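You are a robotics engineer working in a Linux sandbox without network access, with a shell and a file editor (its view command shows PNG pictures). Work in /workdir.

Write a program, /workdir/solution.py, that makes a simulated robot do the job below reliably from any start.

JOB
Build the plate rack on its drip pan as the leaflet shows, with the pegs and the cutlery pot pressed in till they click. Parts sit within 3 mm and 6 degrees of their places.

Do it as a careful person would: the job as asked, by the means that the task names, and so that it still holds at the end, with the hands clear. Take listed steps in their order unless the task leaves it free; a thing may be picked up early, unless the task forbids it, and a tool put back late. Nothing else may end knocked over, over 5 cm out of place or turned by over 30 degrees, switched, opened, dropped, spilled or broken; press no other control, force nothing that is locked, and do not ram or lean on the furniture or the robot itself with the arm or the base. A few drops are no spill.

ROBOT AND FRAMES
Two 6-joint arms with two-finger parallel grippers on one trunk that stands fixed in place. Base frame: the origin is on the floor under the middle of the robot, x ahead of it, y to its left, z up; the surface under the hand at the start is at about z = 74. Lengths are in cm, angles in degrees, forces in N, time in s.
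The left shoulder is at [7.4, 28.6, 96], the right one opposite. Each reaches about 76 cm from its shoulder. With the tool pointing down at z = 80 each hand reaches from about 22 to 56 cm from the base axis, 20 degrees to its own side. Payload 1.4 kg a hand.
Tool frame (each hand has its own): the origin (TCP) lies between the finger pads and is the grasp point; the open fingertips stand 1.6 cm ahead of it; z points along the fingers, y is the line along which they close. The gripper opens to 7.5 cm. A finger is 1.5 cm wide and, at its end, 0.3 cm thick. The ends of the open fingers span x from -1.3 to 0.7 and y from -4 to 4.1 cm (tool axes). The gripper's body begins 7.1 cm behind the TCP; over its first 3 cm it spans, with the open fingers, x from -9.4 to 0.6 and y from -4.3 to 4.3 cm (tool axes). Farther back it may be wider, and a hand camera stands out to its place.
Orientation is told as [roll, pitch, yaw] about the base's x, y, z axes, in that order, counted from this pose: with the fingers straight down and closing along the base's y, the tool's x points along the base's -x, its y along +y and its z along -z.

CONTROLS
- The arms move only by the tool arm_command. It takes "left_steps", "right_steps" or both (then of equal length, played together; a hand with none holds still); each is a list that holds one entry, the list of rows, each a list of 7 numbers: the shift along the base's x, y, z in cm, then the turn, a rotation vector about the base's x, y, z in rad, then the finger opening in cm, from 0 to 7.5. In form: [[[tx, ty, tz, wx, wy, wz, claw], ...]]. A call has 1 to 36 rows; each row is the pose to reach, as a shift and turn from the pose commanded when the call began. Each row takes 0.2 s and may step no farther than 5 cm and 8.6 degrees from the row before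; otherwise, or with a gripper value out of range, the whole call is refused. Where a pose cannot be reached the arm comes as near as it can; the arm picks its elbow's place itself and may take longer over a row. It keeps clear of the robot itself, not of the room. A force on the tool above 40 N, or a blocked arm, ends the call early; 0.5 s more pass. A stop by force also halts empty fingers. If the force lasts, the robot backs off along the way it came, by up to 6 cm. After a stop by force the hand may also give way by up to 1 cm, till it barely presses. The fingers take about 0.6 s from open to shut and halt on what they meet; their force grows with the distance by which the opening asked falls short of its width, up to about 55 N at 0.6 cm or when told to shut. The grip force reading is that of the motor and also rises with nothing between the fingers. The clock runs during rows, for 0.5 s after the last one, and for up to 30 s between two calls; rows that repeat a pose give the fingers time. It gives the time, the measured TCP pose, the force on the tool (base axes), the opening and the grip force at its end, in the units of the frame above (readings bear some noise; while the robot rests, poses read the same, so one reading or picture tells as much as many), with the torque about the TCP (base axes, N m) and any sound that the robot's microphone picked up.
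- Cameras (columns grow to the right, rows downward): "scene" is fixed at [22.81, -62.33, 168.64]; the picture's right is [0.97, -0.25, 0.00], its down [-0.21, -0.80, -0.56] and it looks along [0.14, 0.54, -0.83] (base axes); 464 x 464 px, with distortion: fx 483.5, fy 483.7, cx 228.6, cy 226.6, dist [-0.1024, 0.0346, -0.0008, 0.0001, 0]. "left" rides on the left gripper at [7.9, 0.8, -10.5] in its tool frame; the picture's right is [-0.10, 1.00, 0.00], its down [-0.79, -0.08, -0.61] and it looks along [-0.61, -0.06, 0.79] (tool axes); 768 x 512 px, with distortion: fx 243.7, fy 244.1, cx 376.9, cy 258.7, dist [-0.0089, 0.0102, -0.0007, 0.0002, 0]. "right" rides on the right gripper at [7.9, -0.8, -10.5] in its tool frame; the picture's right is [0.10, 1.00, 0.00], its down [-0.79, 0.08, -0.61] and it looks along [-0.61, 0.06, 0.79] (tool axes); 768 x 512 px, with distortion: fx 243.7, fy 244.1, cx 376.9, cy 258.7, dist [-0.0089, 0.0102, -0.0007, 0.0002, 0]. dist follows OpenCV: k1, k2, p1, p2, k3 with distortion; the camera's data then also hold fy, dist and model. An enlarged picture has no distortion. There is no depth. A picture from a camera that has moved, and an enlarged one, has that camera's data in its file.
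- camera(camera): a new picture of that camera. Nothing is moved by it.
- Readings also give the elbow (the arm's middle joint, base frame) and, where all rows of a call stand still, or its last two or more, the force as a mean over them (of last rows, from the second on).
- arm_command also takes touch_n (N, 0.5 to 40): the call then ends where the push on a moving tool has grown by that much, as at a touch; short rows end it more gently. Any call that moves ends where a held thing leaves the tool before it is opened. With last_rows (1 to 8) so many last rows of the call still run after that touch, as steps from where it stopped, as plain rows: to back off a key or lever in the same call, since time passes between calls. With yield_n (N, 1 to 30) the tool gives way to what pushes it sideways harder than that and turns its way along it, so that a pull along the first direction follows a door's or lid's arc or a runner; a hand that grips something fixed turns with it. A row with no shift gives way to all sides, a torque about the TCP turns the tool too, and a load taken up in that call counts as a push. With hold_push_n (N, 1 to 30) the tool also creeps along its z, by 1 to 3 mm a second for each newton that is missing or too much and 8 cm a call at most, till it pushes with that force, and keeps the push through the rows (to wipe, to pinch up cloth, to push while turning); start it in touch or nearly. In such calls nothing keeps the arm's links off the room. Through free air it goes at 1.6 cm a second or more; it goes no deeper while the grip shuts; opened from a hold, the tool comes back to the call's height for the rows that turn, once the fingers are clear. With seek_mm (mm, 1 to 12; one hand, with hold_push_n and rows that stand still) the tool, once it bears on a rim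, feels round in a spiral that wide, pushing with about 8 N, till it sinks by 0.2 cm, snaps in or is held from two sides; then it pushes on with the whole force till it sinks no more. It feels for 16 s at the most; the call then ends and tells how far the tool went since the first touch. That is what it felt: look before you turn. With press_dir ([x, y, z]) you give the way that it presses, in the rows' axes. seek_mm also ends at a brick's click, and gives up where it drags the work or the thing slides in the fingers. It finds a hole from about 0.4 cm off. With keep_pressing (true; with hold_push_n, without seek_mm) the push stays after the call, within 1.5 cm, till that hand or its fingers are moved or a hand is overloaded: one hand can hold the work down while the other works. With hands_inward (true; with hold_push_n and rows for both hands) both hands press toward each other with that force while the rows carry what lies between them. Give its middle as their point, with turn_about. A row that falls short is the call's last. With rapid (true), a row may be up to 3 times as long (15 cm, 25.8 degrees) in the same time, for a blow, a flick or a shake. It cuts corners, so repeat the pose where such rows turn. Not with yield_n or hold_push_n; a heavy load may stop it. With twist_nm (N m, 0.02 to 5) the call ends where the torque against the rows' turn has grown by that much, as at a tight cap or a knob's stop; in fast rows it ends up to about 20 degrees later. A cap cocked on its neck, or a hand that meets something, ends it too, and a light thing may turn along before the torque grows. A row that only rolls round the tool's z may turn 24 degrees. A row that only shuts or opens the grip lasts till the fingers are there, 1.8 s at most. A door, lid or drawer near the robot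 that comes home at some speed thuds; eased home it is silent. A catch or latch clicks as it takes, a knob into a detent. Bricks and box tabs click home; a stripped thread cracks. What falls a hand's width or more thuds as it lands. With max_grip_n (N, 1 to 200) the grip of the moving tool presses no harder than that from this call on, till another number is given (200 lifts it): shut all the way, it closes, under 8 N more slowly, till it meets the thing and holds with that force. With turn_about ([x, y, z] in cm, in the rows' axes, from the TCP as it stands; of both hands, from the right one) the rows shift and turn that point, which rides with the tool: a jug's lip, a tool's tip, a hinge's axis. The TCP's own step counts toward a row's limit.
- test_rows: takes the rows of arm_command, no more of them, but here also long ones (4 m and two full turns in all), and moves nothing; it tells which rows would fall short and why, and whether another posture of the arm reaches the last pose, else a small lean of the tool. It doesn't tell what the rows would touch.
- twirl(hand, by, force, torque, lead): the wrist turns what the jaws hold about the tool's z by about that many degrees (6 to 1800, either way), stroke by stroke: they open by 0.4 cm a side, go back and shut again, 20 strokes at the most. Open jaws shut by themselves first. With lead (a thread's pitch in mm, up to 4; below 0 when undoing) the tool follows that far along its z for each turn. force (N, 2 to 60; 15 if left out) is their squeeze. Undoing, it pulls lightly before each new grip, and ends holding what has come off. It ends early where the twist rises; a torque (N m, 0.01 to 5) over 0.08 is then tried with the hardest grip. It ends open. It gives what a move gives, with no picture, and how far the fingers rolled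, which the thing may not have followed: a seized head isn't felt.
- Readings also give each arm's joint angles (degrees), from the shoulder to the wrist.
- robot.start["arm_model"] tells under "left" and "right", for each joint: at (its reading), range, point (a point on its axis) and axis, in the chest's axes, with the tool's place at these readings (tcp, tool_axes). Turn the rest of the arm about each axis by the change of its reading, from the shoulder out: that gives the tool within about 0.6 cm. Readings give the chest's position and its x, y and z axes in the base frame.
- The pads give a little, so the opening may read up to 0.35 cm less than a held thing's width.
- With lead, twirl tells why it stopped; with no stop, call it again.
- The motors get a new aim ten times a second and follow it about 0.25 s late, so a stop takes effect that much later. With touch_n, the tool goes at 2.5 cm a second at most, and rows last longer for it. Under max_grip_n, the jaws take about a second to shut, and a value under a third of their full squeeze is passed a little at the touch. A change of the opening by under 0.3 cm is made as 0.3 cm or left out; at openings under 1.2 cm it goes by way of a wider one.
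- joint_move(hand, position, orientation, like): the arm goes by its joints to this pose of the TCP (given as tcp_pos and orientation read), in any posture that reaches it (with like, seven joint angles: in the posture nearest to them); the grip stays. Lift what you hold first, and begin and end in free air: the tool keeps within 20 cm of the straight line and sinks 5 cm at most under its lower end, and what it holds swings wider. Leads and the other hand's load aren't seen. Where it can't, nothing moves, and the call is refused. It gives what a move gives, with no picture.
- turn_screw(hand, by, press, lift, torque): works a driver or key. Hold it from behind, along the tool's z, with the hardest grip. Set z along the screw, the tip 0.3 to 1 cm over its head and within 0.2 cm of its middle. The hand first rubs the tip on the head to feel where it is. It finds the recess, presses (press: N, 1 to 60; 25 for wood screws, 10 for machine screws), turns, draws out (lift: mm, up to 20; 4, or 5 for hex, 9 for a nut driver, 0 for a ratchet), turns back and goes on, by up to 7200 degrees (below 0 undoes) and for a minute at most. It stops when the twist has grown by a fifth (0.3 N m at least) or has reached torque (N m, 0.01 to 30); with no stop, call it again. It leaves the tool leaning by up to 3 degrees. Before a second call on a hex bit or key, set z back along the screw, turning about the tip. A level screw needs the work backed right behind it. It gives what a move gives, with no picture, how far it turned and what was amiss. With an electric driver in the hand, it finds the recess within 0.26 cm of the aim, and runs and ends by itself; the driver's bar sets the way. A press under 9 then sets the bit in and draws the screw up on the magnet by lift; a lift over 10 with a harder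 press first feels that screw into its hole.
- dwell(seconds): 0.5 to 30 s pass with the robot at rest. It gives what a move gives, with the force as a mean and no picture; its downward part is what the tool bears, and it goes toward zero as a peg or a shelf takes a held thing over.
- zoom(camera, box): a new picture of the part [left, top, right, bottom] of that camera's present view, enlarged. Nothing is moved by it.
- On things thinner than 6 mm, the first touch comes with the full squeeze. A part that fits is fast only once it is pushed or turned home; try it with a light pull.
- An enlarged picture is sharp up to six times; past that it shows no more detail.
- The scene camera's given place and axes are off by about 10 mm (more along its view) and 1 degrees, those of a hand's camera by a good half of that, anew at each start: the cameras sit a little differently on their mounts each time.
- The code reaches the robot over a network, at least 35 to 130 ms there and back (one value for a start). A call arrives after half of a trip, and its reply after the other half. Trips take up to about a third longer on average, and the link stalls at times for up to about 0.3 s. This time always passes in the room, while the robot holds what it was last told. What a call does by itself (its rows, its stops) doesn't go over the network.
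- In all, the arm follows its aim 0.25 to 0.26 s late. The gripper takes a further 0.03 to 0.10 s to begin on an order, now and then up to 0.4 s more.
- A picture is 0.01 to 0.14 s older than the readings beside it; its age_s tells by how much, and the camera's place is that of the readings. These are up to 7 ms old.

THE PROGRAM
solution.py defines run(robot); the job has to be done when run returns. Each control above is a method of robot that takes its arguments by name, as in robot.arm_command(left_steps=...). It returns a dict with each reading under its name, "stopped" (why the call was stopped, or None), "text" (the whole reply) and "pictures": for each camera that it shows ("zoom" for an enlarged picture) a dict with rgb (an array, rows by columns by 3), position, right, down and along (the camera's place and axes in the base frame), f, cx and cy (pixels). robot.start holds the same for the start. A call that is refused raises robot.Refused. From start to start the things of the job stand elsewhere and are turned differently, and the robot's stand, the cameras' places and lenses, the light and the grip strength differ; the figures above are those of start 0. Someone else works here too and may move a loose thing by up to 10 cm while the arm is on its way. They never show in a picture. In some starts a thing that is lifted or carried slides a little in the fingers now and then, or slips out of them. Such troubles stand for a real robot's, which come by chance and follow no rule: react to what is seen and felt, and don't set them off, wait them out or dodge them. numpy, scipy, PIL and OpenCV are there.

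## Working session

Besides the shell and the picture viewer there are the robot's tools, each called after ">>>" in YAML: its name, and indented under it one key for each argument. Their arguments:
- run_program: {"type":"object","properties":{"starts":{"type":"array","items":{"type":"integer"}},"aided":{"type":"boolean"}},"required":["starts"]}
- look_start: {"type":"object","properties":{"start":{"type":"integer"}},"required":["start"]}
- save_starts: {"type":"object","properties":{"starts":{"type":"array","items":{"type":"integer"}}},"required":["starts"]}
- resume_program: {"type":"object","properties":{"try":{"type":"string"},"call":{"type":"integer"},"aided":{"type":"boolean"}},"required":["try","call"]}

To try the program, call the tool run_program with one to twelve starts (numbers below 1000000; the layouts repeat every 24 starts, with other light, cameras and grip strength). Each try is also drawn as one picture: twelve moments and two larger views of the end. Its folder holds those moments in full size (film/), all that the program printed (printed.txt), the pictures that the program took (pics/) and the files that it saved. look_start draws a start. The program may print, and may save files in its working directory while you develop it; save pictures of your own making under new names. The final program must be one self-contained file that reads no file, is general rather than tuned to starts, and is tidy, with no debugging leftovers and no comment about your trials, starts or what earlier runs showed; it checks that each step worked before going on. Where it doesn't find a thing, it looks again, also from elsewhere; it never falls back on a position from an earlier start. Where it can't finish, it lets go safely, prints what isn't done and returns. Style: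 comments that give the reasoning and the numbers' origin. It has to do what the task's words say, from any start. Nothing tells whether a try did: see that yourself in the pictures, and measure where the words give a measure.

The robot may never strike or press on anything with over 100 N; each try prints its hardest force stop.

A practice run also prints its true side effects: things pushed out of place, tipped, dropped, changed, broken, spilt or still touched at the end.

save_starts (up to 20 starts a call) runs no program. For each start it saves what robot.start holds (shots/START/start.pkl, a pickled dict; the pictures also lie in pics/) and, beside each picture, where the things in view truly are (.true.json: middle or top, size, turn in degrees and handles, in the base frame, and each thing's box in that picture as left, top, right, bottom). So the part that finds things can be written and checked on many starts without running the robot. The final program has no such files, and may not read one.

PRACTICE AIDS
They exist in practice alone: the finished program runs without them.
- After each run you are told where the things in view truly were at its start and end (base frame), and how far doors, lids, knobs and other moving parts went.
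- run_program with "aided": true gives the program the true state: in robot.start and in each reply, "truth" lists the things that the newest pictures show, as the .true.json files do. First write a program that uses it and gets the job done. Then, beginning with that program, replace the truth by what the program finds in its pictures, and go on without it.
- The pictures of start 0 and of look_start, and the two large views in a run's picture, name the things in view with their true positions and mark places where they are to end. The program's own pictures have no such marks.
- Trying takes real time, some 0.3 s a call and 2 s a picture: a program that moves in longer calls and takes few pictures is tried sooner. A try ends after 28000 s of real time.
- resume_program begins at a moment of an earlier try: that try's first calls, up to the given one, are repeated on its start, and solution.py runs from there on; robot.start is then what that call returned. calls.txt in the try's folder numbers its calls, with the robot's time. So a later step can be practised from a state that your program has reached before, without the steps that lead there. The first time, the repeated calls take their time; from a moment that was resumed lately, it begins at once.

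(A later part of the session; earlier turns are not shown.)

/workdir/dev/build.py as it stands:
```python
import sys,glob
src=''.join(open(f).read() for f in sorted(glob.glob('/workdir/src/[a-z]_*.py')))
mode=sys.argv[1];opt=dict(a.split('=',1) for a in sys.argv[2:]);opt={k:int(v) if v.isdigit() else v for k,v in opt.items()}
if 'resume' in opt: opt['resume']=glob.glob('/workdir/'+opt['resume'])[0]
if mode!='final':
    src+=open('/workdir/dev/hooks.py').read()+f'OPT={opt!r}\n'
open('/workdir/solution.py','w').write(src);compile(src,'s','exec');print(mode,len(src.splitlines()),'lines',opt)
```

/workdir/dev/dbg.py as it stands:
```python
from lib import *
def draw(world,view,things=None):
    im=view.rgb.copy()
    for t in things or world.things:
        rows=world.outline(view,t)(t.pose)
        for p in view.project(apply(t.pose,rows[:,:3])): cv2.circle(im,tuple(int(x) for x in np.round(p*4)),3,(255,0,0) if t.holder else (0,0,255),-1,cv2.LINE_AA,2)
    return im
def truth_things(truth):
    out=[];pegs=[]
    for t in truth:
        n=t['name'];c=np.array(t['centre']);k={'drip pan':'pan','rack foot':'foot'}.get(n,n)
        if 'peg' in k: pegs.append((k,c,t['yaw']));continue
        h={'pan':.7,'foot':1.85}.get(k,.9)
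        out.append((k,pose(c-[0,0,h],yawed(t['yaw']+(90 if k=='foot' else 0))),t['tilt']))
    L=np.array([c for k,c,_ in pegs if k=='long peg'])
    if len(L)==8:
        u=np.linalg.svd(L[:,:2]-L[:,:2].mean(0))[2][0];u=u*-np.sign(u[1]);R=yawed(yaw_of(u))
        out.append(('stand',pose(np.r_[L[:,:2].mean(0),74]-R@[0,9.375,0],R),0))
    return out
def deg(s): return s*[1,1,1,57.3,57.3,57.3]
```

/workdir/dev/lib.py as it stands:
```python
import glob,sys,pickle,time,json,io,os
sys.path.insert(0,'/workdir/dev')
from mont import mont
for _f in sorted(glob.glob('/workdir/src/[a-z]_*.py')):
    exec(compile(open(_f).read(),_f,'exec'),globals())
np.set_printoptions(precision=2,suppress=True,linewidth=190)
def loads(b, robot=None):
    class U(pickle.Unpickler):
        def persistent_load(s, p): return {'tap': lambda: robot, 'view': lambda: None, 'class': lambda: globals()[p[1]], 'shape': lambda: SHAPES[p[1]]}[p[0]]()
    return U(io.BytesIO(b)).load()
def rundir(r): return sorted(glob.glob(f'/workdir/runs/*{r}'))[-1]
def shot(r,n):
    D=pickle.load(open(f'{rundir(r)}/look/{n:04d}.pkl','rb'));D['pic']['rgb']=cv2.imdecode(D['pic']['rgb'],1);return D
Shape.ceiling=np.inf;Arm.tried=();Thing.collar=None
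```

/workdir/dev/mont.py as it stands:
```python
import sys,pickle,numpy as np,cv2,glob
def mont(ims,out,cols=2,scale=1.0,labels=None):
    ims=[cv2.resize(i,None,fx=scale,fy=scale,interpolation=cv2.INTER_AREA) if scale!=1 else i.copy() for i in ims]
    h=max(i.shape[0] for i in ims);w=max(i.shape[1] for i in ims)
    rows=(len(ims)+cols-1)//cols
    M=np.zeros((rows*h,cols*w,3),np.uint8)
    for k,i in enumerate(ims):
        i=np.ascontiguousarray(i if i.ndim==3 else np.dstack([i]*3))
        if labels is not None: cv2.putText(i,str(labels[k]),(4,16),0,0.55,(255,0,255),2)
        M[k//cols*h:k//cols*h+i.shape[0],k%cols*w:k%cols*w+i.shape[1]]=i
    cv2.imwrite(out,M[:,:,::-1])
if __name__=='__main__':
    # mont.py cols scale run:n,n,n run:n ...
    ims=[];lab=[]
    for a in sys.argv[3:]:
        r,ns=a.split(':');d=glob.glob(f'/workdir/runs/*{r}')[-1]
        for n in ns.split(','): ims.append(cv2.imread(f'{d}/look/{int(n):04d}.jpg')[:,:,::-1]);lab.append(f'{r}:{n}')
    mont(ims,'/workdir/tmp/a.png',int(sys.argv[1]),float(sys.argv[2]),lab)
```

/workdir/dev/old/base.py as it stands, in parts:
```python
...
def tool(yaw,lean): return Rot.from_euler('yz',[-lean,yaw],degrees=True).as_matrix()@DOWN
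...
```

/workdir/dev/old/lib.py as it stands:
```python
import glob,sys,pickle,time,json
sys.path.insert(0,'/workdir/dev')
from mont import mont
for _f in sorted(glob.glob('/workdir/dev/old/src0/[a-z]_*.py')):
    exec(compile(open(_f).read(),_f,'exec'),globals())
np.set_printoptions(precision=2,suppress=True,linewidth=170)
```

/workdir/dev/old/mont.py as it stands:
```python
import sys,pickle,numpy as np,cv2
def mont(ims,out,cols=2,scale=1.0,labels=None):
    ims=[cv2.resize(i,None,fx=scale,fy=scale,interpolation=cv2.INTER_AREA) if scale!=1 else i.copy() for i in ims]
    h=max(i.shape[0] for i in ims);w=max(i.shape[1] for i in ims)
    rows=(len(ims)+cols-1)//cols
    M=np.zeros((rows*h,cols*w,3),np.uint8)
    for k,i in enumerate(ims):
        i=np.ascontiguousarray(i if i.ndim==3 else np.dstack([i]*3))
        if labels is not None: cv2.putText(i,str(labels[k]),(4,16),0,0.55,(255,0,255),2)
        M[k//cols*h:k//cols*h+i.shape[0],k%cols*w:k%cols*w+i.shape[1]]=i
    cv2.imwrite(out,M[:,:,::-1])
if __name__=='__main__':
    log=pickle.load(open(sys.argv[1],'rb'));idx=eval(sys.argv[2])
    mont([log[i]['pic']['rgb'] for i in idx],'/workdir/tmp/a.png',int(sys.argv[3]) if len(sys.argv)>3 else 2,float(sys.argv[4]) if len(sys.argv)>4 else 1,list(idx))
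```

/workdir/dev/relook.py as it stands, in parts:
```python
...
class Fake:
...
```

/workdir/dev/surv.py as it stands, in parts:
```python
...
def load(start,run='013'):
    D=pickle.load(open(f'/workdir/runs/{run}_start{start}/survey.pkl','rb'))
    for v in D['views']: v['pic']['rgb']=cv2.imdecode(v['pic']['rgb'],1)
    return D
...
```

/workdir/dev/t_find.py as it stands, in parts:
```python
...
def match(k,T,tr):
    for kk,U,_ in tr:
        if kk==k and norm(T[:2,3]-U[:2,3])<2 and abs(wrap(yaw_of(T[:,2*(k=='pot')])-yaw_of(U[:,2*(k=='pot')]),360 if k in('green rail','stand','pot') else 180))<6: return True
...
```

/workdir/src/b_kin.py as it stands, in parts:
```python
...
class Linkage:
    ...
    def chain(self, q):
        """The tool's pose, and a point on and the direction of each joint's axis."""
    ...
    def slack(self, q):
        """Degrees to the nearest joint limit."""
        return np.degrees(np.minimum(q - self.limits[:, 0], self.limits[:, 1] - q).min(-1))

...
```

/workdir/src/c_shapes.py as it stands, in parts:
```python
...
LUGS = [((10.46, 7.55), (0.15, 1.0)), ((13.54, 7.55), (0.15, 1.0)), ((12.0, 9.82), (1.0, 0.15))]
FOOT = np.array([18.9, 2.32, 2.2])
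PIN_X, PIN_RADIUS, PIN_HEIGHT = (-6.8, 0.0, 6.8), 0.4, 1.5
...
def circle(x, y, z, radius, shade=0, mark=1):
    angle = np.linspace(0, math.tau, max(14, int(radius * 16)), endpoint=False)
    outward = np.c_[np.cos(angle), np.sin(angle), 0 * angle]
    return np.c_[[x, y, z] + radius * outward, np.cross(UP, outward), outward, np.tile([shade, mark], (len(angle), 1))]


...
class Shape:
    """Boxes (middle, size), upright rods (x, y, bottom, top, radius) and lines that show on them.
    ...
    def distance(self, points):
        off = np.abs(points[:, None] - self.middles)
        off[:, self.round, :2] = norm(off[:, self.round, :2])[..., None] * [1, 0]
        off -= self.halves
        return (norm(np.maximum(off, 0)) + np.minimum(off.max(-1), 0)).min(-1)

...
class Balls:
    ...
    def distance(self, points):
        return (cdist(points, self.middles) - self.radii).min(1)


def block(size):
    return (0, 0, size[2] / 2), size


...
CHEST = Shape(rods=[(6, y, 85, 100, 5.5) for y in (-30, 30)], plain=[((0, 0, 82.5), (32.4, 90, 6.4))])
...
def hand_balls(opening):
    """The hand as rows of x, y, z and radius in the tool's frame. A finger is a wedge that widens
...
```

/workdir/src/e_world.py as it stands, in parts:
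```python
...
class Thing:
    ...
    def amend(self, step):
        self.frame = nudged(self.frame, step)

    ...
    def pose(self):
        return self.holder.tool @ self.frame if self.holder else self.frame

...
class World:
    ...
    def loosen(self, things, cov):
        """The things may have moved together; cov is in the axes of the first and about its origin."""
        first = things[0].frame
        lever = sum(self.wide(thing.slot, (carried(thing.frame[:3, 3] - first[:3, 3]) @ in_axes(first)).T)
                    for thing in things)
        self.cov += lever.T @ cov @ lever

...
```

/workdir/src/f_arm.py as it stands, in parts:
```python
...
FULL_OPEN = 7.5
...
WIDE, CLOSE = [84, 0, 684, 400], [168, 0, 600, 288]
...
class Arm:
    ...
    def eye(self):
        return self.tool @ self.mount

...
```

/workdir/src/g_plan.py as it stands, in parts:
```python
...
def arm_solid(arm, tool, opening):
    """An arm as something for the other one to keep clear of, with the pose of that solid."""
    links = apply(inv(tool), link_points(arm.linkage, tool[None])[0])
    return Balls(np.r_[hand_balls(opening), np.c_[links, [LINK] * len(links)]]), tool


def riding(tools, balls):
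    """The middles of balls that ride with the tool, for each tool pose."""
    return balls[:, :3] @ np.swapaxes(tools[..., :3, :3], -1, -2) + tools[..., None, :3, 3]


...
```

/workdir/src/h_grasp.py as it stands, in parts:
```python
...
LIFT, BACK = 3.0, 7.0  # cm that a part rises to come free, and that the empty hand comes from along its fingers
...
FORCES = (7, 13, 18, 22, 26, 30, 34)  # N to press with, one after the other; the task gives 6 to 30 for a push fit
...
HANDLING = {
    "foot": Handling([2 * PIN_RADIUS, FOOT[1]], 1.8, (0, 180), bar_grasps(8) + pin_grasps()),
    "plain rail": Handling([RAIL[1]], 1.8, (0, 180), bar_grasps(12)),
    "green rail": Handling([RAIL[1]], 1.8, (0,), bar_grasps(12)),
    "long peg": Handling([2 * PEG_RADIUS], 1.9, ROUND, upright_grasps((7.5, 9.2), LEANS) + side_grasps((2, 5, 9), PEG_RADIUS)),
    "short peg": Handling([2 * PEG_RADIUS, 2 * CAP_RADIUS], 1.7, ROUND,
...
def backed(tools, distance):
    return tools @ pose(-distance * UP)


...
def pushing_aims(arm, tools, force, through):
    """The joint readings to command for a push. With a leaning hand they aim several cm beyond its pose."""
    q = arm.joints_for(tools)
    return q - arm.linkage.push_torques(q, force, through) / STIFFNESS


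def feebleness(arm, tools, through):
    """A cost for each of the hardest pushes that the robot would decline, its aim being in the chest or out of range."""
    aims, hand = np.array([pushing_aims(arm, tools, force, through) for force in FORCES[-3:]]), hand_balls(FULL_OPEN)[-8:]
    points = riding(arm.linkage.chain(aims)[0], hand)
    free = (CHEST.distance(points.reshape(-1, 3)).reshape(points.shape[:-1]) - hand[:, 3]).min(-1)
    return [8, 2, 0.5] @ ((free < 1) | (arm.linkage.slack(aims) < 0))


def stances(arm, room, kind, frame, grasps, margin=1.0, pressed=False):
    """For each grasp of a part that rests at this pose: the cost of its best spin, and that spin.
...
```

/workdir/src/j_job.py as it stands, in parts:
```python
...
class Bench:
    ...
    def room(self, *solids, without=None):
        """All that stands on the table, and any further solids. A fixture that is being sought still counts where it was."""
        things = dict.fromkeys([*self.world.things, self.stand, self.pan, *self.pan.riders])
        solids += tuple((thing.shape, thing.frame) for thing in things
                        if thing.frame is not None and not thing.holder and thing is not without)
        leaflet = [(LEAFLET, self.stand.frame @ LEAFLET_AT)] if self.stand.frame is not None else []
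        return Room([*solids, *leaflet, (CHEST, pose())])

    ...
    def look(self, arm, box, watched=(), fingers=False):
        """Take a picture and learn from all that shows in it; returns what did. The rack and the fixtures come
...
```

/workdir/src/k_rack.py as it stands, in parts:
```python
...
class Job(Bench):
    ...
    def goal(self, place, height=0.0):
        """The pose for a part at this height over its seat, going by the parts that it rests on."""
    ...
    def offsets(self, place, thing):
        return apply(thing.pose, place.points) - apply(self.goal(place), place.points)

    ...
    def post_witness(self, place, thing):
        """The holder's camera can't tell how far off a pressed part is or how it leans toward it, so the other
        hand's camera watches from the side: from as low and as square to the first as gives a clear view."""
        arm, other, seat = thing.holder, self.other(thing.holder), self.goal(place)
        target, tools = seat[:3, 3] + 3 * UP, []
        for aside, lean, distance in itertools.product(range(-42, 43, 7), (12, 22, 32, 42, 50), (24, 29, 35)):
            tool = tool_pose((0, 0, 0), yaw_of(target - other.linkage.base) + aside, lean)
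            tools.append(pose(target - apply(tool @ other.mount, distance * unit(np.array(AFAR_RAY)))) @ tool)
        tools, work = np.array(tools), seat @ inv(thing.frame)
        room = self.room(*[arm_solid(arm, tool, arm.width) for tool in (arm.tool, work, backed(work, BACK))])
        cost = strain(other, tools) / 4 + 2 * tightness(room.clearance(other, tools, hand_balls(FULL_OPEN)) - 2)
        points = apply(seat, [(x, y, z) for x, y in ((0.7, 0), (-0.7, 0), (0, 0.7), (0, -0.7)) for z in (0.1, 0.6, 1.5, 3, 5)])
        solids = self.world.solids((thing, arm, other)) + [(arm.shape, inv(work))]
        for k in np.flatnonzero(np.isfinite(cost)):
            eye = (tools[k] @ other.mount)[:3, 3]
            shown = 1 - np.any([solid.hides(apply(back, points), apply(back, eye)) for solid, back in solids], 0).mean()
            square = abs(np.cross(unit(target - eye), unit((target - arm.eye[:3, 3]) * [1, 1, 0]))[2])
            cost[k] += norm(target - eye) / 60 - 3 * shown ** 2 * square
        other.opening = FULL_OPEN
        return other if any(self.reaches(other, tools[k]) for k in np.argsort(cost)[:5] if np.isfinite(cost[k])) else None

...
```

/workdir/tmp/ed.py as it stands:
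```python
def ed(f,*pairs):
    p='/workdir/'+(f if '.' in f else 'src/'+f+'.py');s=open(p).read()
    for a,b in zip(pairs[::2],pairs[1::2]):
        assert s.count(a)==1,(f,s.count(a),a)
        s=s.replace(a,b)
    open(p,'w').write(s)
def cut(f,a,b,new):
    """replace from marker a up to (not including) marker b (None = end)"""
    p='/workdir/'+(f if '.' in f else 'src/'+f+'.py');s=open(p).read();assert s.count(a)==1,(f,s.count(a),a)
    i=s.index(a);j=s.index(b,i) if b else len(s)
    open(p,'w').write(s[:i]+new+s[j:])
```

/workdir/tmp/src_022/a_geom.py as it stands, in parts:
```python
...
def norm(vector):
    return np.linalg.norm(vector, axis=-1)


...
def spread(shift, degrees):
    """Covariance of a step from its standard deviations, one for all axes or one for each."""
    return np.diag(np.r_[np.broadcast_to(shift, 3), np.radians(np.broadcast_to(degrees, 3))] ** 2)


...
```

```bash
cd /workdir && cat > tmp/feeb.py <<'EOF'
exec(open('/workdir/dev/lib.py').read())
for r,n in (('022_start34',672),('022_start29',776),('022_start24',0),('022_start26',0)):
    fs=sorted(glob.glob(rundir(r)+'/look/*.pkl'))
    if not n:
        n=int(sorted(glob.glob(rundir(r)+'/snap/*_inspect.pkl'))[0].split('/')[-1][:4])-8
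    f=[f for f in fs if int(f[-8:-4])<=n][-1]
    j=loads(pickle.load(open(f,'rb'))['post']);pot=[t for t in j.world.things if t.holder][0];arm=pot.holder
    print(r,f[-8:-4],arm.side,arm.tool[:3,3],arm.tool[:3,2],'eye',arm.eye[:3,3],'aim',arm.aim[:3,3])
    arm.load=np.zeros(6);arm.amend(0)
    hand=hand_balls(FULL_OPEN)
    for F in (0,18,22,26,30,34):
        q=pushing_aims(arm,arm.tool[None],F,pot.pose[:3,3]);T=arm.linkage.chain(q)[0];p=riding(T,hand)[0];d=CHEST.distance(p)-hand[:,3]
        print('  ',F,T[0,:3,3],'slack',arm.linkage.slack(q).round(0),'chest',d.min().round(1),'ball',d.argmin()-len(d),p[d.argmin()],'tablez',(p[:,2]-hand[:,3]).min().round(1))
    place=j.places[-1];how=HANDLING['pot']
    for a in j.arms:
        print(a.side,(stances(a,j.room(),'pot',j.goal(place),how.grasps,pressed=True)[0]+how.fitting)[:14].round(1))
EOF
python tmp/feeb.py
```

```text
022_start34 0672 right [ 33.46 -11.3   85.05] [ 0.51  0.56 -0.66] eye [ 25.84 -20.91  85.87] aim [ 27.48 -14.12  81.67]
   0 [ 32.66 -10.58  86.31] slack [20.] chest 4.4 ball -1 [ 22.97 -20.87  86.47] tablez 84.1
   18 [ 28.53 -13.36  82.5 ] slack [19.] chest 0.3 ball -1 [ 18.93 -23.14  85.99] tablez 80.7
   22 [ 27.52 -14.04  81.82] slack [19.] chest -0.5 ball -1 [ 18.04 -23.64  86.04] tablez 79.9
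   26 [ 26.48 -14.72  81.2 ] slack [19.] chest -1.3 ball -1 [ 17.15 -24.13  86.14] tablez 79.2
   30 [ 25.43 -15.43  80.65] slack [19.] chest -1.8 ball -1 [ 16.28 -24.62  86.29] tablez 78.6
   34 [ 24.35 -16.14  80.17] slack [19.] chest -1.6 ball -1 [ 15.43 -25.1   86.5 ] tablez 78.1
left [3.5 inf 0.7 0.7 0.9 1.2 1.5 3.9 inf 0.7 0.6 0.8 1.1 1.5]
right [1.7 1.2 0.7 0.8 1.3 1.6 1.9 1.7 1.2 0.5 0.7 1.2 1.5 1.9]
022_start29 0776 right [29.52 -1.88 85.02] [ 0.47  0.56 -0.68] eye [ 21.89 -12.21  86.76] aim [25.4  -5.39 81.18]
   0 [29.25 -0.92 85.06] slack [32.] chest 2.1 ball -1 [ 20.62 -12.04  86.46] tablez 83.4
   18 [26.14 -4.36 81.75] slack [31.] chest -0.7 ball -1 [ 17.88 -14.97  86.13] tablez 80.1
   22 [25.4  -5.18 81.15] slack [31.] chest -1.2 ball -1 [ 17.28 -15.61  86.17] tablez 79.5
   26 [24.65 -6.03 80.61] slack [31.] chest -1.7 ball -1 [ 16.68 -16.25  86.25] tablez 78.9
   30 [23.89 -6.88 80.12] slack [31.] chest -1.7 ball -1 [ 16.09 -16.88  86.38] tablez 78.5
   34 [23.12 -7.75 79.69] slack [31.] chest -1.6 ball -1 [ 15.5  -17.5   86.54] tablez 78.0
left [1.9 1.2 0.6 0.7 0.9 1.3 1.7 2.  1.3 0.5 0.6 0.8 1.2 1.7]
right [2.1 1.2 0.7 0.8 1.2 1.5 1.8 2.  1.2 0.5 0.7 1.1 1.4 1.8]
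022_start24 0735 right [40.04 -1.78 80.64] [-0.36  0.65 -0.67] eye [40.44 -4.73 93.39] aim [40.65 -3.13 79.42]
   0 [40.57 -2.25 81.48] slack [33.] chest 20.1 ball -45 [36.47 -2.86 80.99] tablez 77.4
   18 [41.05 -4.78 76.46] slack [36.] chest 21.0 ball -45 [37.08 -5.78 75.68] tablez 74.8
   22 [41.25 -5.46 75.45] slack [37.] chest 21.4 ball -45 [37.31 -6.54 74.61] tablez 73.7
   26 [41.48 -6.18 74.47] slack [38.] chest 21.7 ball -38 [ 39.15 -11.59  79.41] tablez 72.7
   30 [41.74 -6.93 73.55] slack [39.] chest 21.9 ball -38 [ 39.33 -12.09  78.7 ] tablez 71.8
   34 [42.03 -7.71 72.67] slack [40.] chest 22.0 ball -1 [40.61 -4.37 86.33] tablez 70.8
left [2.1 1.8 0.4 0.6 1.1 1.7 2.  2.1 1.9 0.4 0.6 1.  1.6 1.9]
right [2.3 1.7 0.6 0.7 0.9 1.2 1.5 2.3 1.9 0.6 0.6 0.8 1.1 1.5]
022_start26 0716 left [38.35  2.75 85.18] [ 0.23 -0.13 -0.96] eye [29.73  8.88 93.54] aim [37.72  4.58 84.32]
   0 [38.37  3.67 85.19] slack [46.] chest 12.8 ball -1 [28.89  9.14 94.14] tablez 83.3
   18 [37.64  4.83 84.07] slack [44.] chest 12.2 ball -1 [28.47  9.82 93.61] tablez 82.4
   22 [37.47  5.09 83.84] slack [44.] chest 12.1 ball -1 [28.37  9.97 93.5 ] tablez 82.2
   26 [37.31  5.35 83.61] slack [43.] chest 11.9 ball -1 [28.28 10.12 93.39] tablez 81.9
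   30 [37.14  5.61 83.38] slack [43.] chest 11.8 ball -1 [28.19 10.27 93.29] tablez 81.7
   34 [36.97  5.88 83.16] slack [43.] chest 11.7 ball -1 [28.09 10.43 93.19] tablez 81.4
left [2.  1.4 0.8 0.9 1.  1.2 1.6 2.  1.5 0.7 0.7 0.9 1.2 1.5]
right [3.3 1.9 0.7 0.8 0.9 1.2 1.5 2.5 1.9 0.6 0.6 0.8 1.2 1.5]
```

```bash
cd /workdir/tmp && cat > e32.py <<'EOF'
from ed import *
ed('h_grasp','((free < 1) |','((free < 0.5) |')
ed('k_rack','''        room = self.room(*[arm_solid(arm, tool, arm.width) for tool in (arm.tool, work, backed(work, BACK))])
''','''        aim = arm.linkage.chain(pushing_aims(arm, work, FORCES[-2], seat[:3, 3]))[0]
        room = self.room(*[arm_solid(arm, tool, arm.width) for tool in (arm.tool, work, aim, backed(work, BACK))])
''')
EOF
python e32.py; cd ..; cat > tmp/footz.py <<'EOF'
import sys;sys.path.insert(0,'/workdir/dev')
from relook import *
import relook as R, re
def foot(F,ph): return Shape([block(np.array(F))],[(x,0,F[2],F[2]+ph,PIN_RADIUS) for x in PIN_X],[circle(x,0,F[2]+z,PIN_RADIUS) for x in PIN_X for z in (0,ph)])
cases=[]
for d in sorted(glob.glob('/workdir/runs/02[12]_*')):
    last=None;cur=None
    for l in open(d+'/log.txt'):
        m=re.match(r'  \[(\d+)\] look',l)
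        if m: last=int(m[1])
        m=re.match(r'\[\d+\] t\d+ fit (.*)',l)
        if m: cur=m[1]
        if cur and 'foot' in cur and (l.startswith('   accept ->') or 'not seated' in l): cases.append((d.split('/')[-1],last))
for F,ph in (((18.9,2.32,2.2),1.35),((19,2.4,2.2),1.35),((19,2.32,2.2),1.35),((18.9,2.32,2.15),1.45)):
    out=[]
    for r,n in cases:
        D=shot(r,n);robot=Fake();robot.pic=D['pic'];job=loads(D['pre'],robot);arm=[a for a in job.arms if a.side==D['side']][0]
        place=next(p for p in job.places if not p.thing);t=min([t for t in job.world.things if t.kind=='foot'],key=lambda t:norm(t.frame[:3,3]-job.goal(place)[:3,3]))
        for x in job.world.things:
            if x.kind=='foot': x.shape=foot(F,ph)
        pre=job.offsets(place,t)[:,2]
        job.world.loosen([t],spread(.5,1));job.look(arm,WIDE,[t]);out.append([*pre,*job.offsets(place,t)[:,2],t.last_fit.support])
    out=np.array(out);print(F,ph,'mean',out.mean(0),'sd',out.std(0));print(out[:,2:4].max(1))
EOF
python tmp/footz.py
```

```text
(18.9, 2.32, 2.2) 1.35 mean [0.12 0.1  0.14 0.01 0.67] sd [0.1  0.08 0.18 0.14 0.05]
[ 0.08  0.09  0.13 -0.   -0.02  0.1   0.2   0.32  0.13  0.15  0.04  0.01  0.68  0.03  0.18  0.06  0.09  0.02  0.07  0.01  0.57  0.28  0.06  0.    0.37]
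(19, 2.4, 2.2) 1.35 mean [ 0.12  0.1  -0.06 -0.06  0.67] sd [0.1  0.08 0.19 0.15 0.05]
[ 0.23 -0.07 -0.01 -0.07 -0.09  0.24 -0.07  0.14 -0.03 -0.06  0.03 -0.07 -0.06 -0.27  0.12 -0.09 -0.04 -0.06 -0.13 -0.06  0.45 -0.02 -0.07 -0.1   0.07]
(19, 2.32, 2.2) 1.35 mean [0.12 0.1  0.14 0.01 0.67] sd [0.1  0.08 0.28 0.18 0.05]
[ 0.73  0.38  0.03 -0.04  0.29  0.63  0.08  0.25 -0.08  0.11  0.02 -0.07  0.93 -0.08  0.2  -0.02 -0.03 -0.04  0.09 -0.04  0.49 -0.05 -0.04 -0.1   0.31]
(18.9, 2.32, 2.15) 1.45 mean [0.12 0.1  0.07 0.01 0.66] sd [0.1  0.08 0.19 0.14 0.04]
[ 0.19  0.05 -0.04 -0.03  0.02  0.08  0.29  0.02  0.1   0.08  0.05 -0.02  0.68  0.15  0.19  0.03  0.07  0.02  0.19  0.06  0.04  0.03  0.43 -0.   -0.18]
```

```bash
cd /workdir && sed -i 's/FOOT = np.array(\[18.9, 2.32, 2.2\])/FOOT = np.array([18.95, 2.37, 2.2])/' src/c_shapes.py && grep -n "^FOOT" src/c_shapes.py && python dev/build.py dev minutes=130 troubles=12 && cp -r src tmp/src_023 && python -m pyflakes solution.py 2>/dev/null | head
```

```text
13:FOOT = np.array([18.95, 2.37, 2.2])
dev 2296 lines {'minutes': 130, 'troubles': 12}
```

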